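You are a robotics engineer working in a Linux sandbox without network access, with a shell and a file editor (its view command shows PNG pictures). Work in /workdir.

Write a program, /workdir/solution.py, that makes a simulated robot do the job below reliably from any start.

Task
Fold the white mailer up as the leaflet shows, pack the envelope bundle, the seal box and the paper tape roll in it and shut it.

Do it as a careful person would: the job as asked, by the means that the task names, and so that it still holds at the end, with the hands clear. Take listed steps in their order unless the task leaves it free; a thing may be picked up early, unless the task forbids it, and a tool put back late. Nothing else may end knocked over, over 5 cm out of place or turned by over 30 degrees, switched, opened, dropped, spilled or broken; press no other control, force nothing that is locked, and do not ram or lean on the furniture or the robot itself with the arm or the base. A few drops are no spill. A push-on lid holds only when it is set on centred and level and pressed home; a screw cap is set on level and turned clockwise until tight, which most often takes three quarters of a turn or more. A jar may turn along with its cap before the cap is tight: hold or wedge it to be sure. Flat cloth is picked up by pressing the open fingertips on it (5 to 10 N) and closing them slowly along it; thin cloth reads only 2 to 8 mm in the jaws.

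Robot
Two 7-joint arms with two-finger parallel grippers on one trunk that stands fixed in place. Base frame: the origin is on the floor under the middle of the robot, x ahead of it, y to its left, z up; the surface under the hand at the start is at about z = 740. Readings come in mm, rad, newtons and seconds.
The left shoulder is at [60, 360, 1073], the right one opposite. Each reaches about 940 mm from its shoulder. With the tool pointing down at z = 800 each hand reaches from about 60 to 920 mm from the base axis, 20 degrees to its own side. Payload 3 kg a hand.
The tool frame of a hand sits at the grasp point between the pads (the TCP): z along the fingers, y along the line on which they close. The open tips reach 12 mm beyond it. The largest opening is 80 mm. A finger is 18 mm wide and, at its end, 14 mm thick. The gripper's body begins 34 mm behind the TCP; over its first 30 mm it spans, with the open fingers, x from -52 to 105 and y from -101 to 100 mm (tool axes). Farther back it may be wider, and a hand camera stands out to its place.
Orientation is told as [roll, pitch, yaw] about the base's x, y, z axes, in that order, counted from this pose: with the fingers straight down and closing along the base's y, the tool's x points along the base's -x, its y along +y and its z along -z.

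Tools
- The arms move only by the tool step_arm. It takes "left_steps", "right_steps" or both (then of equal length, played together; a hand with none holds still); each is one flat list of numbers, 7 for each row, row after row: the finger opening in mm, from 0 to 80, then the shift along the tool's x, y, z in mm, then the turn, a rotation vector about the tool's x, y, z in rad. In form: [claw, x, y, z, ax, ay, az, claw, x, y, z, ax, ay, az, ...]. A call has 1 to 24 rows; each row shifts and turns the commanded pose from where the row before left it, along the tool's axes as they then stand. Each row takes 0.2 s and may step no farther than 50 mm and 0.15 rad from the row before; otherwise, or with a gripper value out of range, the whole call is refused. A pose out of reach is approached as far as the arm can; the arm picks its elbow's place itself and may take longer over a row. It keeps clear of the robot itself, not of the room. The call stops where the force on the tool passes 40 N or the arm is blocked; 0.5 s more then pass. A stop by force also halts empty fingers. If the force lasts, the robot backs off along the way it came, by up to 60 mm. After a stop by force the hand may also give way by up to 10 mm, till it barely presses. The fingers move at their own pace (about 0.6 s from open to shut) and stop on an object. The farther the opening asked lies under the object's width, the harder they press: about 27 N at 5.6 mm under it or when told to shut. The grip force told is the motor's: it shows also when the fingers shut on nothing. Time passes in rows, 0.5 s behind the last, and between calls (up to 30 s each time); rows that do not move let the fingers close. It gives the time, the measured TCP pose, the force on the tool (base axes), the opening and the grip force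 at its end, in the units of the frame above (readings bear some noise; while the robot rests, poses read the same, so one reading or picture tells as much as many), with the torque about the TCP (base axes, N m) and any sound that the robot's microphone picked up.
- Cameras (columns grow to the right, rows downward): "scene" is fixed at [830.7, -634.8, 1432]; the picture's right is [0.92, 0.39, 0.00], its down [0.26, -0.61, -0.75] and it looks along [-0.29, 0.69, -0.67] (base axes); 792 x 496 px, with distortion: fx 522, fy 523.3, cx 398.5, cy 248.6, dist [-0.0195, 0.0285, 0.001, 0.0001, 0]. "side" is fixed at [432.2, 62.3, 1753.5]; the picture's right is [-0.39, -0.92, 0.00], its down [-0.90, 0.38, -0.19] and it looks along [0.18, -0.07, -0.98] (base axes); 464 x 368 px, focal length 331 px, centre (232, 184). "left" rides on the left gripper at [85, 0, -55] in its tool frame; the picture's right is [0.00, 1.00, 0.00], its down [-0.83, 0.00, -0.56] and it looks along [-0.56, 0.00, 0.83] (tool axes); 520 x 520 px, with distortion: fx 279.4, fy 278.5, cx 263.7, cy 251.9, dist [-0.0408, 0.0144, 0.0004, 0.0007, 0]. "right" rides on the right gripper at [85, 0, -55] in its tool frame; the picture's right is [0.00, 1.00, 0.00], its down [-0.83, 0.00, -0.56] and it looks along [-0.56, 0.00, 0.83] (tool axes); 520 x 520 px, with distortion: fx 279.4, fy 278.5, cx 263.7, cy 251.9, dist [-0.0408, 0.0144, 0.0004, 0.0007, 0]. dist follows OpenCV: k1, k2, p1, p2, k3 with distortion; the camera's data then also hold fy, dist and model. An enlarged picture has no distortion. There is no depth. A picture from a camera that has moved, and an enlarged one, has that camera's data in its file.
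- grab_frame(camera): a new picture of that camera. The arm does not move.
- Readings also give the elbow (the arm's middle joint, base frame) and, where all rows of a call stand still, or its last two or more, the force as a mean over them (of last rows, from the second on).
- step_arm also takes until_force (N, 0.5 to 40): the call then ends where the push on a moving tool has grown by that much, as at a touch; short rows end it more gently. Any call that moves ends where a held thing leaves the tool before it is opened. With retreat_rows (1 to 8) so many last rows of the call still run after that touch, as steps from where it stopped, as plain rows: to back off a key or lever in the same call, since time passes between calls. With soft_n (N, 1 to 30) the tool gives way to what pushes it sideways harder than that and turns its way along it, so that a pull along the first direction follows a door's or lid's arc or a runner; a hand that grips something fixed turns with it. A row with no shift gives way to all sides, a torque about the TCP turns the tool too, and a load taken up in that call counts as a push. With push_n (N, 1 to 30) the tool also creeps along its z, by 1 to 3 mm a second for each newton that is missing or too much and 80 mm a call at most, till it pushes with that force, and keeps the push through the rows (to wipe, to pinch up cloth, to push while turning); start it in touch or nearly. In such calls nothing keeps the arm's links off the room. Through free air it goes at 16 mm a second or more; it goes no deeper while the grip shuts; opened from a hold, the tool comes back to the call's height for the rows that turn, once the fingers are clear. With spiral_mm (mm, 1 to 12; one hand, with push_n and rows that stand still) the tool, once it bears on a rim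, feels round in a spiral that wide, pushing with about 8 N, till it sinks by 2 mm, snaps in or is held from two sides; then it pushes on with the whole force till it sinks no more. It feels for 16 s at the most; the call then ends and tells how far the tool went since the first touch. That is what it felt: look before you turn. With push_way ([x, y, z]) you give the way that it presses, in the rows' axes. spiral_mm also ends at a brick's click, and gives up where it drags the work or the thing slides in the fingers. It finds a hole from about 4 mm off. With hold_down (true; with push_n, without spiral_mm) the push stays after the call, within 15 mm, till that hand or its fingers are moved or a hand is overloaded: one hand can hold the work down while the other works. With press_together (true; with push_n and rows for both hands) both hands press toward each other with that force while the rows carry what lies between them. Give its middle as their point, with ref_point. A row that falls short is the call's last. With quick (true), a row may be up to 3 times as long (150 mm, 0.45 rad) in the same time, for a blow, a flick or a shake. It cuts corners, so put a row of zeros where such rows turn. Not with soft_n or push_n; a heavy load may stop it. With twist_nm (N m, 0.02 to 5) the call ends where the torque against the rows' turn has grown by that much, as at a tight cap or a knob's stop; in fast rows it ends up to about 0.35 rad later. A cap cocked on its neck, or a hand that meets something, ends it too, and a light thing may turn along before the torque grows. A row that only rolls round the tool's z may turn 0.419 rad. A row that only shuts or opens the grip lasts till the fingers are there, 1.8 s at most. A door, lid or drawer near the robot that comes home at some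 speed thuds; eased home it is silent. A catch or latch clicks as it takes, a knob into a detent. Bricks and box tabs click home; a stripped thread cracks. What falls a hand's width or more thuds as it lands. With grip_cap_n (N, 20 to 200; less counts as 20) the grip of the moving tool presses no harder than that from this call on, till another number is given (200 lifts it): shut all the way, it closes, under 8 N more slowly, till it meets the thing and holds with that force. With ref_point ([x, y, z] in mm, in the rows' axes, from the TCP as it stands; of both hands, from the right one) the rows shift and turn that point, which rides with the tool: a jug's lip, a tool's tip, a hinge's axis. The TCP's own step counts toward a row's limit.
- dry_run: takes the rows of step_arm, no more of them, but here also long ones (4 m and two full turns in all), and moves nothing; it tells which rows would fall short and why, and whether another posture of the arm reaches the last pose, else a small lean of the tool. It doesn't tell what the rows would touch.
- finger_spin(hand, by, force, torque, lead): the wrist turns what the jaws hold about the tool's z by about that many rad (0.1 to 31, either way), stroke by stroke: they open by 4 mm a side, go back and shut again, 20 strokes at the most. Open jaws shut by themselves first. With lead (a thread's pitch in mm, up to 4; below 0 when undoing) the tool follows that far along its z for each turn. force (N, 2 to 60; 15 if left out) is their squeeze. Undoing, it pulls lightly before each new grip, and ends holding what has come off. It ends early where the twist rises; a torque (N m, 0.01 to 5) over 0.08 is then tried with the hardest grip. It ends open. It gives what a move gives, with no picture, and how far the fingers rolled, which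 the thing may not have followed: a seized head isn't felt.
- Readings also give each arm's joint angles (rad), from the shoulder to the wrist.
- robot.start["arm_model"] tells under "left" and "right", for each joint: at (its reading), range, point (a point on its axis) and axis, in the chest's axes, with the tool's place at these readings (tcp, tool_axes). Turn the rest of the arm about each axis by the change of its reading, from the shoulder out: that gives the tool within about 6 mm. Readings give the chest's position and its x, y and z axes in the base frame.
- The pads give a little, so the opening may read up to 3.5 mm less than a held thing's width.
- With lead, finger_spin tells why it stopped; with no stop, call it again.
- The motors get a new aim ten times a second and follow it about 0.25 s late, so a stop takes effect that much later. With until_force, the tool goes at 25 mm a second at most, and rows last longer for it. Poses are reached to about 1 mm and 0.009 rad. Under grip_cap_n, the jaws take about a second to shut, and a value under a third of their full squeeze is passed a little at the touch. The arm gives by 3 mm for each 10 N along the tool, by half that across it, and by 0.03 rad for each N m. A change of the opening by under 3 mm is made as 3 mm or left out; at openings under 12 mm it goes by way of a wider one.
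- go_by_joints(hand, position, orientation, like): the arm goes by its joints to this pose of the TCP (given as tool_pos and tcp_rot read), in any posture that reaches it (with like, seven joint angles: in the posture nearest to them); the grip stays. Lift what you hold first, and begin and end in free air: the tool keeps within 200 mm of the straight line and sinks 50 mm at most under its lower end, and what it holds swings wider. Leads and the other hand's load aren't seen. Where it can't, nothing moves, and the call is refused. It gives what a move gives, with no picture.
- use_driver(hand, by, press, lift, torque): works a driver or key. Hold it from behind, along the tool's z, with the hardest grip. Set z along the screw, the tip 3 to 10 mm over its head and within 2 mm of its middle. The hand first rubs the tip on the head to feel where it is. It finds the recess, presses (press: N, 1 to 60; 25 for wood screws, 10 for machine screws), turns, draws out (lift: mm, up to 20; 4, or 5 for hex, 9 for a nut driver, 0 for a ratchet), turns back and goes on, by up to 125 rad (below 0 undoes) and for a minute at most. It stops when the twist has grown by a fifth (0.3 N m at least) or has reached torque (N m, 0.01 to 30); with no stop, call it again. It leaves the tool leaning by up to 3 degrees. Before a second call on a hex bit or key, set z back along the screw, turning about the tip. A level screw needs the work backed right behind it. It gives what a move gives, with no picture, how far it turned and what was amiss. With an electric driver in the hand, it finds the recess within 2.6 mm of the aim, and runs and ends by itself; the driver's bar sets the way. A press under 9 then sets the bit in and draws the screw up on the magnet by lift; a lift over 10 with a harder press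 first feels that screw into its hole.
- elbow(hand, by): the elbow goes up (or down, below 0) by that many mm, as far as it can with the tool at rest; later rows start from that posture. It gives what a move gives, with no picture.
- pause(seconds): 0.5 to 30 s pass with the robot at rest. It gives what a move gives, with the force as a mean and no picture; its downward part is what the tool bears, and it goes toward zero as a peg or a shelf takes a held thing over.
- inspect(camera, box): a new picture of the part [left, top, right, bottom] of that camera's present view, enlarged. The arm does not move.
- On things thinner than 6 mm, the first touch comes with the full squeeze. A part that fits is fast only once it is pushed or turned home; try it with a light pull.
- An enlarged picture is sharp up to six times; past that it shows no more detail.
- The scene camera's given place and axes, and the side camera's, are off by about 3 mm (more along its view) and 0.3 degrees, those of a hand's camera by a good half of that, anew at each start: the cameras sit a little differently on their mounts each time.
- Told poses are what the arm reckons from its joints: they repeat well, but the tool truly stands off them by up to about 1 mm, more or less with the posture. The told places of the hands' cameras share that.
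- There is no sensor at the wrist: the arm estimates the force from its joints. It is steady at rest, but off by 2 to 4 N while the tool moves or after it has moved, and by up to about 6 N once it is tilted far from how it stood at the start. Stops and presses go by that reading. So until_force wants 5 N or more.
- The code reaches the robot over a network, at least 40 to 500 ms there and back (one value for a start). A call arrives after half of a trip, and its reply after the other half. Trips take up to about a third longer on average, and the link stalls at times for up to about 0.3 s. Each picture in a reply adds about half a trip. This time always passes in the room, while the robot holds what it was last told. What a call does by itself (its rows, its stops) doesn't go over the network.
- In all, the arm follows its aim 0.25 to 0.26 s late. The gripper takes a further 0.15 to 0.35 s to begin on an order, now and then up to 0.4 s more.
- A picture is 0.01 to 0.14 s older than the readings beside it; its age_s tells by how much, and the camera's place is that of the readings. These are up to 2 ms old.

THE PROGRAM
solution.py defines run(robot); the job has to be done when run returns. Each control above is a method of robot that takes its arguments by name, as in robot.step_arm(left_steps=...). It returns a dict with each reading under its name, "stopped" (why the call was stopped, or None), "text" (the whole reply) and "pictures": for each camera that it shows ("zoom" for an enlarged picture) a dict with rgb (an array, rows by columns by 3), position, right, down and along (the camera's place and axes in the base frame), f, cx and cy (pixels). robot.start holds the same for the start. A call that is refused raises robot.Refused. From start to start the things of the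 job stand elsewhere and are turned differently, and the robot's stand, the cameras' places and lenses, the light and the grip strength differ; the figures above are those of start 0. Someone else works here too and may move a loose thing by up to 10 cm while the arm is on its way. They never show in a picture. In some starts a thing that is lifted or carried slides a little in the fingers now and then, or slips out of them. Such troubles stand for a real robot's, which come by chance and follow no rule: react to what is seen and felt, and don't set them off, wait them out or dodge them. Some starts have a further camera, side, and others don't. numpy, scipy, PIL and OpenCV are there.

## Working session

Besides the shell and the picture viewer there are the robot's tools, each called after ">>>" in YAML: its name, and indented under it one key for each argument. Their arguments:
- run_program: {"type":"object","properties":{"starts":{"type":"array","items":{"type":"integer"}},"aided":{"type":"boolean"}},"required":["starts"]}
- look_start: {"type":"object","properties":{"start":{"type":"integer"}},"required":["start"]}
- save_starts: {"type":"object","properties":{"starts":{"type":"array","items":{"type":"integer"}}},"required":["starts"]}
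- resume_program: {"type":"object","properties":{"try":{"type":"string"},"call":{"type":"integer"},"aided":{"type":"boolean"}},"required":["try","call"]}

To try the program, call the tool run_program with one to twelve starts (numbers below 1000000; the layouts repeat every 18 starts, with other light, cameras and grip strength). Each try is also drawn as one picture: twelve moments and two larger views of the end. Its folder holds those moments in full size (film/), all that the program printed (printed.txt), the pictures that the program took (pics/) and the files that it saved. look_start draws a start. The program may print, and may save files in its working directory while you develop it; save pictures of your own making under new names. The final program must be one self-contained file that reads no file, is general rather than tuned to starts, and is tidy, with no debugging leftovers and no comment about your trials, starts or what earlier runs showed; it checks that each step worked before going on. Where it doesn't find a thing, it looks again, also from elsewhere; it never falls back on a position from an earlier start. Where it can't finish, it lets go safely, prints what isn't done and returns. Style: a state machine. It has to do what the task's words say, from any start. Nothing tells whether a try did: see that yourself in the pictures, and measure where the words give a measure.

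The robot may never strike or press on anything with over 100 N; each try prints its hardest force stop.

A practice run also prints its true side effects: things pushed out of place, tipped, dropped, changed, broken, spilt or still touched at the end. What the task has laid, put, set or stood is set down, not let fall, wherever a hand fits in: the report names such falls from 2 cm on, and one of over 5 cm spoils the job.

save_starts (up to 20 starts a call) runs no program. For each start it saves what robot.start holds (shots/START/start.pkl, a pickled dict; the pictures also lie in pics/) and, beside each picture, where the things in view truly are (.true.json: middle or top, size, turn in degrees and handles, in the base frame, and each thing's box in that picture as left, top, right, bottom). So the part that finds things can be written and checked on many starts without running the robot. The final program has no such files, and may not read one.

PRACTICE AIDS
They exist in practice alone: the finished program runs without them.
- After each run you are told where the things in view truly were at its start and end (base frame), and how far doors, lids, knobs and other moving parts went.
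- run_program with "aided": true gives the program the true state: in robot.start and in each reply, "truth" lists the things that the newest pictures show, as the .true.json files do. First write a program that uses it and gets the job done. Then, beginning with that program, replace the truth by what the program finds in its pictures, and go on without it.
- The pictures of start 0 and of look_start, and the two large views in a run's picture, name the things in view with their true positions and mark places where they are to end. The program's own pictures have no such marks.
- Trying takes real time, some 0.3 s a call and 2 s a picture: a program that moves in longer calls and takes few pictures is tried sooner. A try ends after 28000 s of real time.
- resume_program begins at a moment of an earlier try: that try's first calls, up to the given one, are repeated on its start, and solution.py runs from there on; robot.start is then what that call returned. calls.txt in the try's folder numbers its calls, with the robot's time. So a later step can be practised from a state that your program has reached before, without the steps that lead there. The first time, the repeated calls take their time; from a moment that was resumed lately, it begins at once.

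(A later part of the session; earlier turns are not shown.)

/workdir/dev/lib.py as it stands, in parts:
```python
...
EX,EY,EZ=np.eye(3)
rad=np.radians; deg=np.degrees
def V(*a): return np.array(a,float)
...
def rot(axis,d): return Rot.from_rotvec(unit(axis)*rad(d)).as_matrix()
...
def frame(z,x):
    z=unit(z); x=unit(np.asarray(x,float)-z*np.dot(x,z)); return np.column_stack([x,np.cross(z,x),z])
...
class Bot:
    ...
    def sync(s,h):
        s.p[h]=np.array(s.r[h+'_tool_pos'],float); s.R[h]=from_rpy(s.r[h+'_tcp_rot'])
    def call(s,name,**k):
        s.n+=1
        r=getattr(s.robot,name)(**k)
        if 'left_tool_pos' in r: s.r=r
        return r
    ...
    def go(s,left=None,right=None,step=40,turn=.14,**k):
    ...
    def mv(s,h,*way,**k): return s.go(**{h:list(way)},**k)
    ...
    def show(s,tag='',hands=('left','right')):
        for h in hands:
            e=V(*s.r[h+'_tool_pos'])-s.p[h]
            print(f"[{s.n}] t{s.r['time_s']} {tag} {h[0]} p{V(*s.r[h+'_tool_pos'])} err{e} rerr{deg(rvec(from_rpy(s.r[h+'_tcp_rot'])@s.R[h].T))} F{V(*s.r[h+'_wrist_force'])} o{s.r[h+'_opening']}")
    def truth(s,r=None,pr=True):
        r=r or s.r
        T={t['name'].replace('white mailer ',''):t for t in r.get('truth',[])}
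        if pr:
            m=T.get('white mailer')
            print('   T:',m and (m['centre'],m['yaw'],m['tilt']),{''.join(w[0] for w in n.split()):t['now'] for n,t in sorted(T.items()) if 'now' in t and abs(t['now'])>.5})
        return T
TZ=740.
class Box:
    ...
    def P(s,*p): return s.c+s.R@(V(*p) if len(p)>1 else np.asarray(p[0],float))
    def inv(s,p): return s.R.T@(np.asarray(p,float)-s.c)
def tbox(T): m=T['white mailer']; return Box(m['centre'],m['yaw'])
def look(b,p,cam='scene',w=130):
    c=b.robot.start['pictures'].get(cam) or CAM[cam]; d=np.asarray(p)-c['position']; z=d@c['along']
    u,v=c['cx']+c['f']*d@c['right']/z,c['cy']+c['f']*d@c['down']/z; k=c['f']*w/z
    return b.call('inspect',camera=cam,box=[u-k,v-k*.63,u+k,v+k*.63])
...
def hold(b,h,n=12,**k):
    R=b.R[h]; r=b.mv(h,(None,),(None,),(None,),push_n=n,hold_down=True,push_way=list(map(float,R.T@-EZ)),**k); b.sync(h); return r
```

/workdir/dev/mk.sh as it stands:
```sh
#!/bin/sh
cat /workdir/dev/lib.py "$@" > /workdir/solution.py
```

```bash
cd /workdir; cat > dev/e4.py <<'E'
def run(robot):
    b=Bot(robot); B=tbox(b.truth())
    R=B.R@frame(-EZ,-EY)
    b.go(left=[(V(560,300,950),)],right=[(B.P(0,0,150),R,80),(B.P(0,0,17),)])
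    b.mv('right',(None,),(None,),push_n=10); b.sync('right'); b.show('pressed',['right']); b.truth()
    B=Box((610,-90),-90); z=b.p['right'][2]-TZ
    b.mv('right',(B.P(0,0,z),B.R@frame(-EZ,-EY)),step=20,push_n=10); b.show('dragged',['right']); b.truth(); b.sync('right')
    b.mv('right',(B.P(0,0,80),)); B=tbox(b.truth())
    RL=B.R@rot(EY,-15)@frame(-EZ,-EX)
    RR=B.R@rot(EY,8)@frame(-EZ,EX)
    b.mv('right',(B.P(60,-135,80),RR,0),(B.P(60,-135,18),))
    b.mv('left',(B.P(-55,-25,150),RL,0),(B.P(-55,-25,20),))
    hold(b,'left',18); b.show('hold')
    b.mv('right',(B.P(60,-135,5),),until_force=6); b.show('touch R')
    z0=B.inv(b.r['right_tool_pos'])[2]+.7
    b.truth(look(b,B.P(0,-40,20),w=220))
    for v in (-124,-120):
        b.mv('right',(B.P(60,v,z0),),step=3); b.show(f'v{v}'); b.truth()
    L=63.5-12
    for a in (7,15,25,35):
        b.mv('right',(B.P(60,-51.5-L*np.cos(rad(a))-13.5,z0+L*np.sin(rad(a))),),step=3); b.show(f'a{a}'); b.truth()
    T=b.truth(look(b,B.P(0,-40,20),w=220)); b.show()
    if T['front wall']['now']<15: return
    B=tbox(T)
    for v in (-30,-15,0,15,30,45):
        b.mv('right',(B.P(60,-51.5-13.5+v,z0+35),),step=10); b.show(f'v{v}',['right']); b.truth()
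        b.mv('right',(B.P(60,-51.5-13.5-45+max(v,0),z0+35),)); b.truth()
    b.truth(look(b,B.P(0,-40,20),w=220))
    for i in range(2):
        b.call('pause',seconds=5); b.truth()
E
dev/mk.sh dev/e4.py
```

```text
(no output)
```

>>> run_program:
  starts: [2]
  aided: true

```text
start 2: the program ran to its end; ended at 58 s after 31 calls; force stops 1, the hardest at 40 N; side effects: post box is still touched; picture: runs/010_start2/film.png
truly, at the start (base frame, mm): white mailer middle [558.0, -100.0, 741.0], turned -93.0 degrees; envelope bundle middle [657.0, 190.0, 748.0], turned -80.0 degrees; white mailer inside top [562.0, -101.0, 743.0], turned -93.0 degrees; seal box middle [758.0, 138.0, 748.0], turned 129.0 degrees; paper tape roll middle [695.0, -286.0, 748.0], turned 103.0 degrees; white mailer right wall top middle [549.0, -250.0, 741.0], turned to -0.0 degrees (shut 90.0, open 0.0); white mailer right outer wall middle [551.0, -215.0, 741.0], turned to -0.0 degrees (shut 90.0, open 0.0); white mailer right inner wall middle [547.0, -284.0, 741.0], turned to -0.0 degrees (shut 90.0, open 0.0); white mailer right front ear middle [471.0, -198.0, 741.0], turned to -0.0 degrees (shut 90.0, open 0.0); white mailer right back ear middle [634.0, -208.0, 741.0], turned to 0.0 degrees (shut 90.0, open 0.0); white mailer front wall middle [476.0, -96.0, 741.0], turned to 0.0 degrees (shut 90.0, open 0.0); white mailer left inner wall middle [569.0, 83.0, 741.0], turned to -0.0 degrees (shut 90.0, open 0.0); white mailer back wall middle [641.0, -105.0, 741.0], turned to -0.0 degrees (shut 90.0, open 0.0); white mailer right lid wing middle [717.0, -205.0, 741.0], turned to 0.0 degrees (shut 90.0, open 0.0); white mailer left wall top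 middle [567.0, 49.0, 741.0], turned to -0.0 degrees (shut 90.0, open 0.0); white mailer left back ear middle [646.0, -3.0, 741.0], turned to 0.0 degrees (shut 90.0, open 0.0)
truly, at the end (base frame, mm): white mailer middle [580.0, -90.0, 741.0], turned -78.0 degrees; envelope bundle middle [657.0, 190.0, 748.0], turned -80.0 degrees; white mailer inside top [584.0, -89.0, 743.0], turned -78.0 degrees; seal box middle [758.0, 138.0, 748.0], turned 129.0 degrees; paper tape roll middle [695.0, -286.0, 748.0], turned 103.0 degrees; white mailer right front ear middle [521.0, -207.0, 747.0], turned to 0.0 degrees (shut 90.0, open 0.0); white mailer front wall middle [500.0, -107.0, 747.0], turned to 9.7 degrees (shut 90.0, open 0.0); white mailer left outer wall middle [557.0, 23.0, 742.0], turned to 0.1 degrees (shut 90.0, open 0.0); white mailer left front ear middle [480.0, -6.0, 747.0], turned to 0.0 degrees (shut 90.0, open 0.0); white mailer left wall top middle [550.0, 57.0, 742.0], turned to -0.0 degrees (shut 90.0, open 0.0); white mailer right outer wall middle [603.0, -203.0, 742.0], turned to 0.1 degrees (shut 90.0, open 0.0); white mailer left back ear middle [639.0, 27.0, 742.0], turned to 0.2 degrees (shut 90.0, open 0.0); white mailer back wall middle [662.0, -73.0, 742.0], turned to -0.0 degrees (shut 90.0, open 0.0); white mailer left inner wall middle [543.0, 90.0, 742.0], turned to -0.0 degrees (shut 90.0, open 0.0); white mailer right wall top middle [610.0, -237.0, 742.0], turned to 0.0 degrees (shut 90.0, open 0.0); white mailer right inner wall middle [617.0, -270.0, 742.0], turned to -0.0 degrees (shut 90.0, open 0.0)
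truly, parts that move: white mailer right wall top turns from 90 (shut) to 0 (open) degrees: -0 at the start, -0 to -0 on the way, 0 at the end; white mailer right outer wall turns from 90 (shut) to 0 (open) degrees: -0 at the start, -0 to 0.1 on the way, 0.1 at the end; white mailer right inner wall turns from 90 (shut) to 0 (open) degrees: -0 at the start, -0 to -0 on the way, -0 at the end; white mailer right front ear turns from 90 (shut) to 0 (open) degrees: -0 at the start, -0 to -0 on the way, 0 at the end; white mailer right back ear turns from 90 (shut) to 0 (open) degrees: 0 at the start, 0 to 0 on the way, 0 at the end; white mailer front wall turns from 90 (shut) to 0 (open) degrees: 0 at the start, 0 to 30.4 on the way, 9.7 at the end; white mailer left inner wall turns from 90 (shut) to 0 (open) degrees: -0 at the start, -0 to -0 on the way, -0 at the end; white mailer back wall turns from 90 (shut) to 0 (open) degrees: -0 at the start, -0 to 0.1 on the way, -0 at the end
```

```bash
cd /workdir; dev/L | cut -c1-200
```

```text
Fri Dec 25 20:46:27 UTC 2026
/workdir/runs/010_start2
   T: ([558.0, -100.0, 741.0], -93.0, 0) {}
[2] t4.1 pressed r p[ 558.5 -100.5  754.7] err[0. 0. 0.] rerr[0. 0. 0.] F[-5.5 -2.2 13.8] o80.1
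   T: ([558.0, -100.0, 741.0], -93.0, 0) {}
  STOP stopped in row 2 (right hand): the force on the tool passed its limit at 40 N (the readings are from after the
[3] t5.2 dragged r p[560.9 -99.  754.6] err[0. 0. 0.] rerr[0. 0. 0.] F[-1.8  0.5  0.7] o79.8
   T: ([560.0, -100.0, 741.0], -93.0, 0) {}
   T: ([560.0, -100.0, 741.0], -93.0, 0) {}
[7] t16.0 hold l p[538.  -44.  756.8] err[0. 0. 0.] rerr[0. 0. 0.] F[-4.6  5.1 17.2] o0.0
[7] t16.0 hold r p[ 421.6 -153.   758.2] err[-0.4 -0.1  0.2] rerr[ 0.  -0.2  0.1] F[0.4 1.1 0.3] o0.0
[8] t17.4 touch R l p[538.  -44.  756.8] err[0. 0. 0.] rerr[-0.  -0.1 -0. ] F[-4.8  4.8 17.7] o0.0
[8] t17.4 touch R r p[ 421.7 -152.9  744.7] err[-0.3 -0.  -0.3] rerr[-0.  -0.2  0.2] F[1.  1.1 0.7] o0.0
   T: ([560.0, -100.0, 741.0], -93.0, 0) {}
[10] t19.7 v-124 l p[539.2 -44.1 756.7] err[ 1.2 -0.1 -0.1] rerr[-0.1 -0.2  0. ] F[-2.4  2.6 17.7] o0.0
[10] t19.7 v-124 r p[ 430.7 -154.   744.7] err[-2.3 -0.6 -0.7] rerr[-0.1  0.   0.1] F[-3.4 -1.1  1.1] o0.0
   T: ([562.0, -100.0, 741.0], -93.0, 0) {}
[11] t21.0 v-120 l p[539.7 -44.  756.7] err[ 1.7  0.  -0.1] rerr[-0.1 -0.3  0.1] F[-1.   2.3 17.1] o0.0
[11] t21.0 v-120 r p[ 432.1 -154.6  744.6] err[-4.9 -1.  -0.8] rerr[-0.2  0.2  0.2] F[-10.9  -3.9   3.5] o0.0
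   T: ([563.0, -100.0, 741.0], -92.0, 0) {}
[12] t22.4 a7 l p[539.7 -44.  756.7] err[ 1.7  0.  -0.1] rerr[-0.1 -0.3  0.1] F[-0.9  2.5 17.1] o0.0
[12] t22.4 a7 r p[ 432.4 -154.6  744.9] err[-8.5 -0.8 -6.8] rerr[-0.4  0.9  0.4] F[-15.8  -3.3 -10.2] o0.0
   T: ([563.0, -100.0, 741.0], -92.0, 0) {}
[13] t23.9 a15 l p[539.6 -44.2 756.5] err[ 1.6 -0.2 -0.3] rerr[-0.1 -0.3  0.1] F[-0.8  2.4 17.1] o0.0
[13] t23.9 a15 r p[ 432.6 -154.8  750.4] err[-9.7 -0.9 -8.3] rerr[-0.7  1.4  0.7] F[-15.3  -0.2 -17.1] o0.0
   T: ([563.0, -100.0, 741.0], -92.0, 0) {'fw': 4.0}
[14] t25.4 a25 l p[541.7 -43.1 756.7] err[ 3.7  0.9 -0.1] rerr[-0.1 -0.5  0.2] F[ 2.6  4.  17.8] o0.0
[14] t25.4 a25 r p[ 442.9 -155.5  764.9] err[-2.4 -1.4 -2.3] rerr[-0.3  0.2  0.1] F[-5.3 -3.  -3.7] o0.0
   T: ([569.0, -97.0, 742.0], -89.0, 0) {'fw': 15.5}
[15] t26.9 a35 l p[541.9 -43.1 756.7] err[ 3.9  0.9 -0.1] rerr[-0.1 -0.5  0.2] F[ 3.4  3.9 17.3] o0.0
[15] t26.9 a35 r p[ 447.4 -155.9  773.1] err[-2.4 -1.6 -1.8] rerr[-0.3  0.2  0. ] F[-7.1 -5.7 -2.1] o0.0
   T: ([569.0, -97.0, 741.0], -88.0, 0) {'fw': 23.5}
   T: ([569.0, -97.0, 741.0], -88.0, 0) {'fw': 23.7}
[16] t26.9  l p[541.9 -43.1 756.7] err[ 3.9  0.9 -0.1] rerr[-0.1 -0.5  0.2] F[ 3.4  3.9 17.3] o0.0
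[16] t26.9  r p[ 447.4 -155.9  773.1] err[-2.4 -1.6 -1.8] rerr[-0.3  0.2  0. ] F[-7.1 -5.7 -2.1] o0.0
[17] t29.0 v-30 r p[ 473.8 -162.7  779.8] err[-2.4 -2.4 -0.6] rerr[-0.3  0.2 -0.1] F[-6.1 -5.9  0.2] o0.0
   T: ([582.0, -88.0, 741.0], -79.0, 0) {'fw': 30.4}
   T: ([581.0, -89.0, 741.0], -79.0, 0) {'fw': 9.7}
[19] t31.6 v-15 r p[ 491.  -159.7  780.2] err[-0.1  0.1 -0.2] rerr[ 0.  -0.1  0.1] F[0.  0.  0.2] o0.0
   T: ([581.0, -89.0, 741.0], -79.0, 0) {'fw': 9.7}
   T: ([581.0, -89.0, 741.0], -79.0, 0) {'fw': 9.7}
[21] t34.5 v0 r p[ 505.7 -158.9  780.5] err[-0.4  0.3  0.1] rerr[-0.1 -0.2  0.1] F[0.5 0.2 1.3] o0.0
   T: ([581.0, -89.0, 741.0], -79.0, 0) {'fw': 9.7}
   T: ([581.0, -89.0, 741.0], -78.0, 0) {'fw': 9.7}
[23] t37.9 v15 r p[ 521.5 -158.   781.1] err[0.4 0.7 0.7] rerr[-0.1 -0.2  0.1] F[-1.7  0.6 -1.8] o0.0
   T: ([581.0, -89.0, 741.0], -78.0, 0) {'fw': 9.7}
   T: ([581.0, -89.0, 741.0], -78.0, 0) {'fw': 9.7}
[25] t41.3 v30 r p[ 536.9 -157.3  781. ] err[0.8 0.9 0.6] rerr[-0.1 -0.1  0.1] F[-1.6  0.9 -0.4] o0.0
   T: ([581.0, -90.0, 741.0], -78.0, 0) {'fw': 9.7}
   T: ([581.0, -90.0, 741.0], -78.0, 0) {'fw': 9.7}
[27] t44.7 v45 r p[ 551.7 -156.6  781. ] err[0.6 1.1 0.6] rerr[-0.1 -0.1  0.1] F[-0.9  0.9 -0.9] o0.0
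   T: ([580.0, -90.0, 741.0], -78.0, 0) {'fw': 9.7}
   T: ([580.0, -90.0, 741.0], -78.0, 0) {'fw': 9.7}
   T: ([580.0, -90.0, 741.0], -78.0, 0) {'fw': 9.7}
   T: ([580.0, -90.0, 741.0], -78.0, 0) {'fw': 9.7}
   T: ([580.0, -90.0, 741.0], -78.0, 0) {'fw': 9.7}
```

```bash
cd /workdir; cat > dev/e5.py <<'E'
def run(robot):
    b=Bot(robot); B=tbox(b.truth())
    RH=B.R@rot(EX,-15)@frame(-EZ,EY)
    RP=B.R@frame(-EZ,-EY)
    b.go(right=[(B.P(0,28,150),RH,80),(B.P(0,28,21),)],left=[(B.P(0,-132,150),RP,40),(B.P(0,-132,17),)])
    hold(b,'right',18); b.show('hold')
    b.mv('left',(B.P(0,-132,5),),until_force=6); b.show('touch',['left'])
    z0=B.inv(b.r['left_tool_pos'])[2]+.7
    b.truth(look(b,B.P(0,-40,20),w=220,cam='side'))
    for v in (-121,-116):
        b.mv('left',(B.P(0,v,z0),),step=3); b.show(f'v{v}'); b.truth()
    L=63.5-9
    for a in (10,20,35):
        b.mv('left',(B.P(0,-51.5-L*np.cos(rad(a))-9,z0+L*np.sin(rad(a))),),step=3); b.show(f'a{a}',['left']); b.truth()
    T=b.truth(look(b,B.P(0,-40,20),w=220)); b.show()
    if T['front wall']['now']<15: return
    B=tbox(T)
    def at(a,rho=48):
        R=B.R@rot(EX,np.clip((a-30)*.5,0,35))@frame(-EZ,-EY)
        tip=B.P(0,-51.5-rho*np.cos(rad(a))-1.2*np.sin(rad(a)),1.2+rho*np.sin(rad(a)))
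        return tip-R@V(-9,0,11),R
    last=35
    for a in (50,70,90,105,120,135):
        b.mv('left',*[at(x) for x in np.arange(last,a+1,5)]); b.show(f'a{a}'); b.truth()
        last=a-45 if a>70 else a-35
        b.mv('left',*[at(x) for x in np.arange(a,last-1,-5)]); b.truth()
    b.truth(look(b,B.P(0,-40,20),w=220))
    for i in range(2):
        b.call('pause',seconds=5); b.truth()
E
dev/mk.sh dev/e5.py
```

```text
(no output)
```

>>> run_program:
  starts: [5]
  aided: true

```text
start 5: the program ran to its end; ended at 57 s after 25 calls; force stops 1, the hardest at 40 N; side effects: post box is still touched; picture: runs/011_start5/film.png
truly, at the start (base frame, mm): white mailer middle [645.0, -19.0, 741.0], turned -175.0 degrees; envelope bundle middle [509.0, 253.0, 748.0], turned 90.0 degrees; white mailer inside top [645.0, -23.0, 743.0], turned -175.0 degrees; seal box middle [735.0, 184.0, 748.0], turned -41.0 degrees; paper tape roll middle [490.0, -314.0, 748.0], turned -21.0 degrees; white mailer right lid wing middle [566.0, -192.0, 741.0], turned to 0.0 degrees (shut 90.0, open 0.0); white mailer front wall middle [637.0, 63.0, 741.0], turned to 0.0 degrees (shut 90.0, open 0.0); white mailer right back ear middle [551.0, -110.0, 741.0], turned to 0.0 degrees (shut 90.0, open 0.0); white mailer left front ear middle [739.0, 72.0, 741.0], turned to -0.0 degrees (shut 90.0, open 0.0); white mailer right front ear middle [535.0, 52.0, 741.0], turned to -0.0 degrees (shut 90.0, open 0.0); white mailer right inner wall middle [462.0, -37.0, 741.0], turned to -0.0 degrees (shut 90.0, open 0.0); white mailer right wall top middle [496.0, -33.0, 741.0], turned to -0.0 degrees (shut 90.0, open 0.0); white mailer lid middle [661.0, -183.0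, 741.0], turned to -0.0 degrees (shut 90.0, open 0.0); white mailer tuck flap middle [668.0, -260.0, 741.0], turned to -0.0 degrees (shut 90.0, open 0.0); gusset envelope left flap middle [600.0, -380.0, 741.0], turned to -0.0 degrees (shut 90.0, open 0.0); white mailer right outer wall middle [531.0, -30.0, 741.0], turned to -0.0 degrees (shut 90.0, open 0.0)
truly, at the end (base frame, mm): white mailer middle [650.0, -24.0, 741.0], turned -175.0 degrees; envelope bundle middle [509.0, 253.0, 748.0], turned 90.0 degrees; white mailer inside top [650.0, -28.0, 743.0], turned -175.0 degrees; seal box middle [735.0, 184.0, 748.0], turned -41.0 degrees; paper tape roll middle [490.0, -314.0, 748.0], turned -21.0 degrees; white mailer front wall middle [642.0, 58.0, 746.0], turned to 8.0 degrees (shut 90.0, open 0.0); white mailer back wall middle [657.0, -107.0, 741.0], turned to 0.0 degrees (shut 90.0, open 0.0); white mailer right front ear middle [540.0, 47.0, 746.0], turned to 0.0 degrees (shut 90.0, open 0.0); white mailer left front ear middle [745.0, 66.0, 746.0], turned to -0.0 degrees (shut 90.0, open 0.0); white mailer right back ear middle [555.0, -115.0, 742.0], turned to 0.0 degrees (shut 90.0, open 0.0); white mailer right outer wall middle [535.0, -35.0, 742.0], turned to 0.3 degrees (shut 90.0, open 0.0); white mailer left back ear middle [759.0, -96.0, 742.0], turned to 0.0 degrees (shut 90.0, open 0.0); white mailer left outer wall middle [764.0, -14.0, 742.0], turned to 0.2 degrees (shut 90.0, open 0.0); white mailer lid middle [665.0, -188.0, 742.0], turned to -0.0 degrees (shut 90.0, open 0.0); white mailer right wall top middle [501.0, -38.0, 742.0], turned to -0.0 degrees (shut 90.0, open 0.0); white mailer left wall top middle [799.0, -11.0, 742.0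], turned to -0.0 degrees (shut 90.0, open 0.0)
truly, parts that move: white mailer right lid wing turns from 90 (shut) to 0 (open) degrees: 0 at the start, 0 to 0 on the way, 0 at the end; white mailer front wall turns from 90 (shut) to 0 (open) degrees: 0 at the start, 0 to 29.7 on the way, 8 at the end; white mailer right back ear turns from 90 (shut) to 0 (open) degrees: 0 at the start, 0 to 0 on the way, 0 at the end; white mailer left front ear turns from 90 (shut) to 0 (open) degrees: -0 at the start, -0 to -0 on the way, -0 at the end; white mailer right front ear turns from 90 (shut) to 0 (open) degrees: -0 at the start, -0 to -0 on the way, 0 at the end; white mailer right inner wall turns from 90 (shut) to 0 (open) degrees: -0 at the start, -0 to -0 on the way, -0 at the end; white mailer right wall top turns from 90 (shut) to 0 (open) degrees: -0 at the start, -0 to -0 on the way, -0 at the end; white mailer lid turns from 90 (shut) to 0 (open) degrees: -0 at the start, -0 to -0 on the way, -0 at the end
```

```bash
cd /workdir; dev/L | cut -c1-200
```

```text
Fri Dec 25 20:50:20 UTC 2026
/workdir/runs/011_start5
   T: ([645.0, -19.0, 741.0], -175.0, 0) {}
[2] t5.0 hold l p[632.9 112.  757.4] err[-0.6 -0.5  0.4] rerr[0.2 0.  0.3] F[-2.  -1.1 -0.4] o40.0
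[2] t5.0 hold r p[647.6 -47.  756.8] err[0. 0. 0.] rerr[0. 0. 0.] F[-6.2 -4.  16.1] o80.0
  STOP stopped in row 1 (left hand): the force on the tool changed by as much as was asked; the commanded pose now li
[3] t6.3 touch l p[633.4 111.7 752.3] err[0. 0. 0.] rerr[0. 0. 0.] F[-0.7 -1.9  1.9] o40.0
   T: ([646.0, -19.0, 741.0], -175.0, 0) {}
[5] t7.9 v-121 l p[633.9 103.8 753.4] err[-0.6  2.3  0.4] rerr[0.2 0.  0.1] F[-2.   2.   1.5] o39.9
[5] t7.9 v-121 r p[648.4 -46.7 756.8] err[0.8 0.3 0. ] rerr[ 0.  -0.1 -0. ] F[-4.8 -2.9 17. ] o80.0
   T: ([647.0, -19.0, 741.0], -175.0, 0) {}
[6] t8.9 v-116 l p[635.6 102.3 753.3] err[0.7 5.7 0.3] rerr[ 0.   0.1 -0.1] F[-0.6  7.8  1.1] o40.0
[6] t8.9 v-116 r p[649.4 -48.  756.9] err[ 1.8 -1.   0.1] rerr[-0.1 -0.1 -0.1] F[-4.3 -5.7 18.7] o80.0
   T: ([648.0, -20.0, 741.0], -175.0, 0) {}
[7] t10.3 a10 l p[635.6 101.  760.8] err[ 0.6  6.3 -1.7] rerr[ 0.3  0.2 -0.1] F[-0.8 10.2 -1.8] o40.0
   T: ([648.0, -21.0, 741.0], -175.0, 0) {'fw': 6.7}
[8] t11.7 a20 l p[636.1  99.2 770.6] err[ 0.8  6.9 -1. ] rerr[ 0.3  0.2 -0.1] F[-2.   9.1 -1.9] o40.0
   T: ([648.0, -21.0, 741.0], -175.0, 0) {'fw': 15.6}
[9] t13.3 a35 l p[636.6  92.9 785. ] err[0.8 7.2 0.7] rerr[0.3 0.2 0. ] F[-4.7 13.4  2.8] o40.0
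   T: ([648.0, -21.0, 741.0], -175.0, 0) {'fw': 29.7}
   T: ([648.0, -21.0, 741.0], -175.0, 0) {'fw': 29.7}
[10] t13.3  l p[636.6  92.9 785. ] err[0.8 7.2 0.7] rerr[0.3 0.2 0. ] F[-4.7 13.4  2.8] o40.0
[10] t13.3  r p[649.8 -49.3 757. ] err[ 2.2 -2.3  0.2] rerr[-0.2 -0.1 -0.2] F[-3.4 -7.2 18.3] o80.0
  STOP stopped in row 2 (right hand): the force on the tool passed its limit at 40 N (the readings are from after the
[11] t14.4 a50 l p[639.   91.8 784.5] err[0. 0. 0.] rerr[0. 0. 0.] F[-2.  -1.4 -0.9] o40.0
[11] t14.4 a50 r p[650.7 -49.4 757.3] err[ 3.1 -2.4  0.5] rerr[-0.2 -0.  -0.1] F[-1.6 -1.5  1.5] o80.0
   T: ([650.0, -24.0, 741.0], -175.0, 0) {'fw': 9.0}
   T: ([650.0, -24.0, 741.0], -175.0, 0) {'fw': 8.0}
[13] t19.9 a70 l p[640.5  60.  793.5] err[-0.4  0.  -0.1] rerr[0. 0. 0.] F[-1.3 -1.9  0.9] o40.0
[13] t19.9 a70 r p[650.6 -49.8 757.2] err[ 3.  -2.8  0.4] rerr[-0.2 -0.  -0.2] F[-1.8 -1.5  3.2] o80.0
   T: ([650.0, -24.0, 741.0], -175.0, 0) {'fw': 8.0}
   T: ([650.0, -24.0, 741.0], -175.0, 0) {'fw': 8.0}
[15] t25.1 a90 l p[642.2  44.6 793.5] err[-0.  -0.1 -0.7] rerr[-0.1 -0.1 -0.1] F[-0.7 -0.3 -0.9] o40.0
[15] t25.1 a90 r p[650.6 -49.8 757.2] err[ 3.  -2.8  0.4] rerr[-0.2 -0.  -0.2] F[-2.4 -2.1  3.7] o80.0
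   T: ([650.0, -24.0, 741.0], -175.0, 0) {'fw': 8.0}
   T: ([650.0, -24.0, 741.0], -175.0, 0) {'fw': 8.0}
[17] t30.9 a105 l p[642.9  32.8 790. ] err[-0.4  0.1 -1.4] rerr[-0.1 -0.  -0. ] F[-0.7 -1.7  0.7] o40.0
[17] t30.9 a105 r p[650.6 -49.8 757.2] err[ 3.  -2.8  0.4] rerr[-0.2 -0.  -0.1] F[-1.6 -1.4  2.7] o80.0
   T: ([650.0, -24.0, 741.0], -175.0, 0) {'fw': 8.0}
   T: ([650.0, -24.0, 741.0], -175.0, 0) {'fw': 8.0}
[19] t36.8 a120 l p[644.4  20.9 785.8] err[ 0.1 -0.2 -0.8] rerr[-0.1  0.2 -0.3] F[-2.7 -2.4 -0.9] o40.0
[19] t36.8 a120 r p[650.6 -49.8 757.2] err[ 3.  -2.8  0.4] rerr[-0.2 -0.  -0.2] F[-1.8 -1.6  3.2] o80.0
   T: ([650.0, -24.0, 741.0], -175.0, 0) {'fw': 8.0}
   T: ([650.0, -24.0, 741.0], -175.0, 0) {'fw': 8.0}
[21] t42.6 a135 l p[645.   10.6 778.1] err[-0.2 -0.4 -0.9] rerr[ 0.1 -0.1 -0.2] F[-1.7 -1.5 -0.5] o40.0
[21] t42.6 a135 r p[650.6 -49.8 757.2] err[ 3.  -2.8  0.4] rerr[-0.2 -0.  -0.2] F[-1.7 -1.2  3. ] o80.0
   T: ([650.0, -24.0, 741.0], -175.0, 0) {'fw': 8.0}
   T: ([650.0, -24.0, 741.0], -175.0, 0) {'fw': 8.0}
   T: ([650.0, -24.0, 741.0], -175.0, 0) {'fw': 8.0}
   T: ([650.0, -24.0, 741.0], -175.0, 0) {'fw': 8.0}
   T: ([650.0, -24.0, 741.0], -175.0, 0) {'fw': 8.0}
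```

```bash
cd /workdir; cat > dev/e6.py <<'E'
def run(robot):
    b=Bot(robot); B=tbox(b.truth(b.call('grab_frame',camera='scene'))); B=Box((647.5,-20.5),-175)
    def at(a,rho=None):
        if rho is None: rho=np.interp(a,[0,15,30,45,60,75,90],[55.5,56.5,59,59,55,50,48])
        R=B.R@rot(EX,np.interp(a,[0,10,45],[0,0,30]))@frame(-EZ,-EY)
        tip=B.P(0,-51.5-rho*np.cos(rad(a))-1.2*np.sin(rad(a)),1.2+rho*np.sin(rad(a)))
        return tip-R@V(-9,0,11.5),R
    b.mv('left',(B.P(0,-132,12.7),))
    b.mv('left',at(0),step=3)
    last=0
    for a in (15,30,45,60,75):
        b.mv('left',*[at(x) for x in np.arange(last,a+1,3)]); b.show(f'a{a}',['left']); b.truth(); last=a
    for a in (75,90,105,120,135):
        b.mv('left',*[at(x,48) for x in np.arange(last,a+1,5)]); b.show(f'a{a}'); b.truth()
        last=a-45
        b.mv('left',*[at(x,48) for x in np.arange(a,last-1,-9)]); b.truth()
    b.truth(look(b,B.P(0,-40,20),w=220))
    for i in range(2):
        b.call('pause',seconds=5); b.truth()
E
dev/mk.sh dev/e6.py
```

```text
(no output)
```

>>> resume_program:
  try: "011_start5"
  call: 3
  aided: true

```text
start 5: the program crashed; ended at 41 s after 18 calls; force stops 0; side effects: post box is still touched; picture: runs/012_start5/film.png
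truly, at the start (base frame, mm): white mailer middle [645.0, -19.0, 741.0], turned -175.0 degrees; envelope bundle middle [509.0, 253.0, 748.0], turned 90.0 degrees; white mailer inside top [645.0, -23.0, 743.0], turned -175.0 degrees; seal box middle [735.0, 184.0, 748.0], turned -41.0 degrees; paper tape roll middle [490.0, -314.0, 748.0], turned -21.0 degrees; white mailer right lid wing middle [566.0, -192.0, 741.0], turned to 0.0 degrees (shut 90.0, open 0.0); white mailer front wall middle [637.0, 63.0, 741.0], turned to 0.0 degrees (shut 90.0, open 0.0); white mailer right back ear middle [551.0, -110.0, 741.0], turned to 0.0 degrees (shut 90.0, open 0.0); white mailer left front ear middle [739.0, 72.0, 741.0], turned to -0.0 degrees (shut 90.0, open 0.0); white mailer right front ear middle [535.0, 52.0, 741.0], turned to -0.0 degrees (shut 90.0, open 0.0); white mailer right inner wall middle [462.0, -37.0, 741.0], turned to -0.0 degrees (shut 90.0, open 0.0); white mailer right wall top middle [496.0, -33.0, 741.0], turned to -0.0 degrees (shut 90.0, open 0.0); white mailer lid middle [661.0, -183.0, 741.0], turned to -0.0 degrees (shut 90.0, open 0.0); white mailer tuck flap middle [668.0, -260.0, 741.0], turned to -0.0 degrees (shut 90.0, open 0.0); gusset envelope left flap middle [600.0, -380.0, 741.0], turned to -0.0 degrees (shut 90.0, open 0.0); white mailer right outer wall middle [531.0, -30.0, 741.0], turned to -0.0 degrees (shut 90.0, open 0.0)
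truly, at the end (base frame, mm): white mailer middle [648.0, -21.0, 741.0], turned -175.0 degrees; envelope bundle middle [509.0, 253.0, 748.0], turned 90.0 degrees; white mailer inside top [649.0, -25.0, 743.0], turned -175.0 degrees; seal box middle [735.0, 184.0, 748.0], turned -41.0 degrees; paper tape roll middle [490.0, -314.0, 748.0], turned -21.0 degrees; white mailer front wall middle [641.0, 62.0, 743.0], turned to 3.0 degrees (shut 90.0, open 0.0); white mailer back wall middle [656.0, -104.0, 742.0], turned to 0.1 degrees (shut 90.0, open 0.0); white mailer right front ear middle [539.0, 51.0, 743.0], turned to 0.0 degrees (shut 90.0, open 0.0); white mailer right back ear middle [554.0, -111.0, 742.0], turned to 0.0 degrees (shut 90.0, open 0.0); white mailer left back ear middle [758.0, -93.0, 742.0], turned to 0.0 degrees (shut 90.0, open 0.0); white mailer left front ear middle [743.0, 70.0, 743.0], turned to 0.0 degrees (shut 90.0, open 0.0); white mailer right outer wall middle [534.0, -31.0, 742.0], turned to 0.1 degrees (shut 90.0, open 0.0); white mailer left outer wall middle [763.0, -11.0, 742.0], turned to 0.1 degrees (shut 90.0, open 0.0); white mailer lid middle [663.0, -185.0, 742.0], turned to 0.0 degrees (shut 90.0, open 0.0); white mailer right wall top middle [499.0, -34.0, 742.0], turned to -0.0 degrees (shut 90.0, open 0.0); white mailer left wall top middle [798.0, -7.0, 742.0], turned to -0.0 degrees (shut 90.0, open 0.0)
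truly, parts that move: white mailer right lid wing turns from 90 (shut) to 0 (open) degrees: 0 at the start, 0 to 0 on the way, 0 at the end; white mailer front wall turns from 90 (shut) to 0 (open) degrees: 0 at the start, 0 to 11.6 on the way, 3 at the end; white mailer right back ear turns from 90 (shut) to 0 (open) degrees: 0 at the start, 0 to 0 on the way, 0 at the end; white mailer left front ear turns from 90 (shut) to 0 (open) degrees: -0 at the start, -0 to -0 on the way, 0 at the end; white mailer right front ear turns from 90 (shut) to 0 (open) degrees: -0 at the start, -0 to -0 on the way, 0 at the end; white mailer right inner wall turns from 90 (shut) to 0 (open) degrees: -0 at the start, -0 to -0 on the way, -0 at the end; white mailer right wall top turns from 90 (shut) to 0 (open) degrees: -0 at the start, -0 to -0 on the way, -0 at the end; white mailer lid turns from 90 (shut) to 0 (open) degrees: -0 at the start, -0 to -0 on the way, 0 at the end
Traceback (most recent call last):
  File "solution.py", line 99, in run
    b.truth(look(b,B.P(0,-40,20),w=220))
            ~~~~^^^^^^^^^^^^^^^^^^^^^^^
  File "solution.py", line 75, in look
    c=b.robot.start['pictures'].get(cam) or CAM[cam]; d=np.asarray(p)-c['position']; z=d@c['along']
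                                            ^^^
NameError: name 'CAM' is not defined. Did you mean: 'cam'?
```

```bash
cd /workdir; dev/L | cut -c1-200
```

```text
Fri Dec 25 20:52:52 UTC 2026
/workdir/runs/012_start5
   T: ([646.0, -19.0, 741.0], -175.0, 0) {}
[4] t10.9 a15 l p[637.9 100.9 765.4] err[ 0.5  5.6 -1.2] rerr[ 0.3 -0.1  0.2] F[ 0.4  7.3 -1.2] o40.0
   T: ([648.0, -21.0, 741.0], -175.0, 0) {'fw': 11.6}
[5] t12.7 a30 l p[637.2  95.3 778.8] err[-0.3  1.1 -0.2] rerr[-0.  -0.2 -0.1] F[-2.  -2.6 -0.7] o40.0
   T: ([648.0, -22.0, 741.0], -175.0, 0) {'fw': 3.0}
[6] t14.5 a45 l p[638.2  87.1 788.4] err[0.1 0.4 0. ] rerr[-0.  -0.2 -0.2] F[-3.4 -2.1 -0.4] o40.0
   T: ([648.0, -21.0, 741.0], -175.0, 0) {'fw': 3.0}
[7] t16.3 a60 l p[638.6  73.5 794.1] err[-0.7  0.8 -0.2] rerr[-0.  -0.2 -0.2] F[-1.9 -3.  -1.2] o40.0
   T: ([648.0, -21.0, 741.0], -175.0, 0) {'fw': 3.0}
[8] t18.2 a75 l p[640.   58.2 795.3] err[-0.6 -0.1  0.3] rerr[-0.1 -0.2 -0.2] F[-2.7  0.   0.8] o40.0
   T: ([648.0, -21.0, 741.0], -175.0, 0) {'fw': 3.0}
[9] t19.0 a75 l p[640.4  58.  793.1] err[-0.2  0.2  0.1] rerr[-0.1 -0.2 -0.2] F[-1.6 -0.4  1.4] o40.0
[9] t19.0 a75 r p[649.9 -49.  756.8] err[ 1.6 -2.3 -0.3] rerr[-0.1 -0.  -0.1] F[-3.5 -6.4 18.5] o80.0
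   T: ([648.0, -21.0, 741.0], -175.0, 0) {'fw': 3.0}
   T: ([648.0, -21.0, 741.0], -175.0, 0) {'fw': 3.0}
[11] t24.0 a90 l p[641.9  46.5 794.4] err[ 0.2  1.  -0.3] rerr[ 0.1  0.  -0.2] F[-0.3 -0.2 -2. ] o40.0
[11] t24.0 a90 r p[650.  -48.8 756.9] err[ 1.7 -2.1 -0.2] rerr[-0.1 -0.  -0.1] F[-3.5 -6.  18.1] o80.0
   T: ([648.0, -21.0, 741.0], -175.0, 0) {'fw': 3.0}
   T: ([648.0, -21.0, 741.0], -175.0, 0) {'fw': 3.0}
[13] t29.1 a105 l p[642.4  33.6 792.8] err[-0.4  0.5 -0.2] rerr[ 0.1  0.1 -0.2] F[-0.8 -2.  -1.2] o40.0
[13] t29.1 a105 r p[650.1 -48.7 756.9] err[ 1.8 -2.  -0.2] rerr[-0.1 -0.  -0.1] F[-3.2 -6.2 18.5] o80.0
   T: ([648.0, -21.0, 741.0], -175.0, 0) {'fw': 3.0}
   T: ([648.0, -21.0, 741.0], -175.0, 0) {'fw': 3.0}
[15] t34.1 a120 l p[643.2  22.  787.9] err[-0.6  0.6 -0.3] rerr[ 0.   0.1 -0.3] F[-2.2 -2.7  1.1] o40.0
[15] t34.1 a120 r p[650.1 -48.5 756.9] err[ 1.8 -1.8 -0.2] rerr[-0.1 -0.  -0.1] F[-3.1 -5.5 18.7] o80.0
   T: ([648.0, -21.0, 741.0], -175.0, 0) {'fw': 3.0}
   T: ([648.0, -21.0, 741.0], -175.0, 0) {'fw': 3.0}
[17] t39.1 a135 l p[644.   11.6 780.4] err[-0.7  0.3 -0.2] rerr[ 0.1  0.  -0.2] F[-2.8 -0.4 -0.4] o40.0
[17] t39.1 a135 r p[650.2 -48.4 756.9] err[ 1.9 -1.7 -0.2] rerr[-0.1 -0.   0.1] F[-2.5 -5.3 17.8] o80.0
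   T: ([648.0, -21.0, 741.0], -175.0, 0) {'fw': 3.0}
   T: ([648.0, -21.0, 741.0], -175.0, 0) {'fw': 3.0}
Traceback (most recent call last):
  File "solution.py", line 99, in run
    b.truth(look(b,B.P(0,-40,20),w=220))
            ~~~~^^^^^^^^^^^^^^^^^^^^^^^
  File "solution.py", line 75, in look
    c=b.robot.start['pictures'].get(cam) or CAM[cam]; d=np.asarray(p)-c['position']; z=d@c['along']
                                            ^^^
NameError: name 'CAM' is not defined. Did you mean: 'cam'?
```

```bash
cd /workdir; python3 - <<'E'
s=open('dev/lib.py').read()
s=s.replace("c=b.robot.start['pictures'].get(cam) or CAM[cam];","c=b.cam.get(cam) or b.call('grab_frame',camera=cam)['pictures'][cam]; b.cam[cam]=c;")
s=s.replace("s.n=0","s.n=0; s.cam=dict(robot.start['pictures'])")
open('dev/lib.py','w').write(s)
s=open('dev/e6.py').read()
s=s.replace("[55.5,56.5,59,59,55,50,48]","[54.5,54.5,55,56,56,52,48]").replace("[0,10,45],[0,0,30]","[0,45,100],[0,0,30]")
s=s.replace("b.truth(); last=a\n","last=a\n        if b.truth()['front wall']['now']<a/2: return\n")
open('dev/e6.py','w').write(s)
E
dev/mk.sh dev/e6.py
```

```text
(no output)
```

>>> resume_program:
  try: "011_start5"
  call: 3
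  aided: true

```text
start 5: the program ran to its end; ended at 53 s after 22 calls; force stops 0; side effects: post box is still touched; post box front is still touched; picture: runs/013_start5/film.png
truly, at the start (base frame, mm): white mailer middle [645.0, -19.0, 741.0], turned -175.0 degrees; envelope bundle middle [509.0, 253.0, 748.0], turned 90.0 degrees; white mailer inside top [645.0, -23.0, 743.0], turned -175.0 degrees; seal box middle [735.0, 184.0, 748.0], turned -41.0 degrees; paper tape roll middle [490.0, -314.0, 748.0], turned -21.0 degrees; white mailer right lid wing middle [566.0, -192.0, 741.0], turned to 0.0 degrees (shut 90.0, open 0.0); white mailer front wall middle [637.0, 63.0, 741.0], turned to 0.0 degrees (shut 90.0, open 0.0); white mailer right back ear middle [551.0, -110.0, 741.0], turned to 0.0 degrees (shut 90.0, open 0.0); white mailer left front ear middle [739.0, 72.0, 741.0], turned to -0.0 degrees (shut 90.0, open 0.0); white mailer right front ear middle [535.0, 52.0, 741.0], turned to -0.0 degrees (shut 90.0, open 0.0); white mailer right inner wall middle [462.0, -37.0, 741.0], turned to -0.0 degrees (shut 90.0, open 0.0); white mailer right wall top middle [496.0, -33.0, 741.0], turned to -0.0 degrees (shut 90.0, open 0.0); white mailer lid middle [661.0, -183.0, 741.0], turned to -0.0 degrees (shut 90.0, open 0.0); white mailer tuck flap middle [668.0, -260.0, 741.0], turned to -0.0 degrees (shut 90.0, open 0.0); gusset envelope left flap middle [600.0, -380.0, 741.0], turned to -0.0 degrees (shut 90.0, open 0.0); white mailer right outer wall middle [531.0, -30.0, 741.0], turned to -0.0 degrees (shut 90.0, open 0.0)
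truly, at the end (base frame, mm): white mailer middle [650.0, -23.0, 741.0], turned -175.0 degrees; envelope bundle middle [509.0, 253.0, 748.0], turned 90.0 degrees; white mailer inside top [650.0, -27.0, 743.0], turned -175.0 degrees; seal box middle [735.0, 184.0, 748.0], turned -41.0 degrees; paper tape roll middle [490.0, -314.0, 748.0], turned -21.0 degrees; white mailer front wall middle [646.0, 30.0, 773.0], turned to 85.9 degrees (shut 90.0, open 0.0); white mailer back wall middle [657.0, -106.0, 742.0], turned to 0.1 degrees (shut 90.0, open 0.0); white mailer right front ear middle [543.0, 22.0, 771.0], turned to -0.1 degrees (shut 90.0, open 0.0); white mailer left front ear middle [748.0, 38.0, 771.0], turned to -0.0 degrees (shut 90.0, open 0.0); white mailer right back ear middle [554.0, -113.0, 742.0], turned to 0.1 degrees (shut 90.0, open 0.0); white mailer left back ear middle [759.0, -96.0, 742.0], turned to 0.1 degrees (shut 90.0, open 0.0); white mailer right outer wall middle [535.0, -33.0, 742.0], turned to 0.2 degrees (shut 90.0, open 0.0); white mailer left outer wall middle [765.0, -14.0, 742.0], turned to 0.2 degrees (shut 90.0, open 0.0); white mailer lid middle [663.0, -187.0, 742.0], turned to -0.0 degrees (shut 90.0, open 0.0); white mailer right wall top middle [501.0, -35.0, 742.0], turned to -0.0 degrees (shut 90.0, open 0.0); white mailer left wall top middle [799.0, -11.0, 742.0], turned to -0.0 degrees (shut 90.0, open 0.0)
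truly, parts that move: white mailer right lid wing turns from 90 (shut) to 0 (open) degrees: 0 at the start, 0 to 0 on the way, 0 at the end; white mailer front wall turns from 90 (shut) to 0 (open) degrees: 0 at the start, 0 to 132.3 on the way, 85.9 at the end; white mailer right back ear turns from 90 (shut) to 0 (open) degrees: 0 at the start, 0 to 0.1 on the way, 0.1 at the end; white mailer left front ear turns from 90 (shut) to 0 (open) degrees: -0 at the start, -0 to -0 on the way, -0 at the end; white mailer right front ear turns from 90 (shut) to 0 (open) degrees: -0 at the start, -0.1 to -0 on the way, -0.1 at the end; white mailer right inner wall turns from 90 (shut) to 0 (open) degrees: -0 at the start, -0 to -0 on the way, -0 at the end; white mailer right wall top turns from 90 (shut) to 0 (open) degrees: -0 at the start, -0 to -0 on the way, -0 at the end; white mailer lid turns from 90 (shut) to 0 (open) degrees: -0 at the start, -0 to -0 on the way, -0 at the end
```

```bash
cd /workdir; dev/L | cut -c1-200
```

```text
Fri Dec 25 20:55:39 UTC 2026
/workdir/runs/013_start5
   T: ([646.0, -19.0, 741.0], -175.0, 0) {}
[4] t10.9 a15 l p[638.4  99.7 765.1] err[ 0.8  7.2 -1.7] rerr[0.4 0.1 0.1] F[ 0.1  9.2 -1. ] o40.0
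   T: ([648.0, -22.0, 741.0], -175.0, 0) {'fw': 11.2}
[5] t12.7 a30 l p[638.9  95.2 778.6] err[ 0.9  7.4 -1.6] rerr[0.5 0.2 0. ] F[-1.4  9.6  1.9] o40.0
   T: ([648.0, -22.0, 741.0], -175.0, 0) {'fw': 23.3}
[6] t14.5 a45 l p[639.9  85.9 793.5] err[1.2 5.8 1.2] rerr[0.3 0.1 0. ] F[-5.   9.7  2.5] o40.0
   T: ([648.0, -22.0, 741.0], -175.0, 0) {'fw': 38.7}
[7] t16.4 a60 l p[640.8  75.5 803.8] err[1.2 5.3 4. ] rerr[-0.  -0.2  0. ] F[-4.   7.3  9.1] o40.0
   T: ([648.0, -22.0, 741.0], -175.0, 0) {'fw': 54.0}
[8] t18.2 a75 l p[642.1  60.9 810.1] err[ 1.4  3.7 10.2] rerr[-0.3 -0.2 -0.3] F[-5.9  9.7 19.9] o40.0
   T: ([648.0, -22.0, 741.0], -175.0, 0) {'fw': 70.4}
[9] t19.0 a75 l p[642.2  60.8 810. ] err[ 1.4  4.6 13.9] rerr[-0.5 -0.3 -0.2] F[-9.1 12.3 27.7] o40.0
[9] t19.0 a75 r p[650. -50. 757.] err[ 1.7 -3.3 -0.1] rerr[-0.2 -0.  -0.2] F[-2.2 -8.9 17.6] o80.0
   T: ([648.0, -22.0, 741.0], -175.0, 0) {'fw': 70.6}
   T: ([650.0, -24.0, 741.0], -175.0, 0) {'fw': 23.6}
[11] t24.0 a90 l p[644.9  48.4 811.4] err[ 3.1  3.5 15.5] rerr[-0.6 -0.4 -0.2] F[-3.   8.4 29.7] o40.0
[11] t24.0 a90 r p[651.2 -51.7 756.8] err[ 2.9 -5.  -0.3] rerr[-0.3 -0.  -0.1] F[ -0.9 -12.1  17.6] o80.0
   T: ([650.0, -24.0, 741.0], -175.0, 0) {'fw': 81.5}
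   T: ([650.0, -24.0, 741.0], -175.0, 0) {'fw': 38.2}
[13] t29.1 a105 l p[646.8  32.8 810.8] err[ 4.  -0.3 17.8] rerr[-1.2 -0.5 -0.2] F[-0.2 -2.8 33.4] o40.0
[13] t29.1 a105 r p[651.3 -51.7 756.8] err[ 3.  -5.  -0.3] rerr[-0.3 -0.  -0.1] F[ -0.8 -12.   17.5] o80.0
   T: ([650.0, -24.0, 741.0], -175.0, 0) {'fw': 96.8}
   T: ([650.0, -24.0, 741.0], -175.0, 0) {'fw': 54.5}
[15] t34.1 a120 l p[643.2  23.4 788.4] err[-0.6  2.   0.2] rerr[-0.1  0.2 -0.1] F[-3.9  0.4  1. ] o40.0
[15] t34.1 a120 r p[651.9 -49.9 756.9] err[ 3.6 -3.2 -0.2] rerr[-0.2 -0.   0.1] F[ 0.3 -8.4 17.1] o80.0
   T: ([650.0, -24.0, 741.0], -175.0, 0) {'fw': 115.5, 'low': 0.7, 'row': 0.8}
   T: ([650.0, -24.0, 741.0], -175.0, 0) {'fw': 70.5, 'low': 0.7, 'row': 0.8}
[17] t39.1 a135 l p[644.3  11.8 782.5] err[-0.4  0.5  1.9] rerr[-0.3 -0.  -0.3] F[-2.2  1.3  2.9] o40.0
[17] t39.1 a135 r p[651.9 -49.7 756.9] err[ 3.6 -3.  -0.2] rerr[-0.2 -0.   0.1] F[ 0.1 -8.2 17.5] o80.0
   T: ([650.0, -24.0, 741.0], -175.0, 0) {'fw': 132.3}
   T: ([650.0, -24.0, 741.0], -175.0, 0) {'fw': 85.2}
   T: ([650.0, -24.0, 741.0], -175.0, 0) {'fw': 85.8}
   T: ([650.0, -23.0, 741.0], -175.0, 0) {'fw': 85.7}
   T: ([650.0, -23.0, 741.0], -175.0, 0) {'fw': 85.9}
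```

```bash
cd /workdir; tail -8 runs/013_start5/calls.txt; cat > dev/e7.py <<'E'
def run(robot):
    b=Bot(robot); B=tbox(b.truth(b.call('grab_frame',camera='scene')))
    def at(a,rho=48):
        R=B.R@rot(EX,np.interp(a,[0,45,100,140],[0,0,30,45]))@frame(-EZ,-EY)
        tip=B.P(0,-51.5-rho*np.cos(rad(a))-1.2*np.sin(rad(a)),1.2+rho*np.sin(rad(a)))
        return tip-R@V(-9,0,11.5),R
    for a in (80,70,60):
        b.mv('left',at(a)); b.truth()
    b.call('pause',seconds=4); b.truth()
    for a in (150,170):
        b.mv('left',*[at(x,np.interp(x,[120,150],[48,40])) for x in np.arange(60,a+1,10)]); b.show(f'a{a}'); b.truth()
        b.mv('left',*[at(x,np.interp(x,[120,150],[48,40])) for x in np.arange(a,59,-10)]); b.truth()
    for i in range(3):
        b.call('pause',seconds=4); b.truth()
E
dev/mk.sh dev/e7.py
```

```text
18 34.1 s step_arm
19 35.9 s step_arm
20 39.1 s step_arm
21 41.1 s step_arm
22 41.2 s grab_frame
23 41.4 s inspect
24 47.1 s pause
25 52.7 s pause
```

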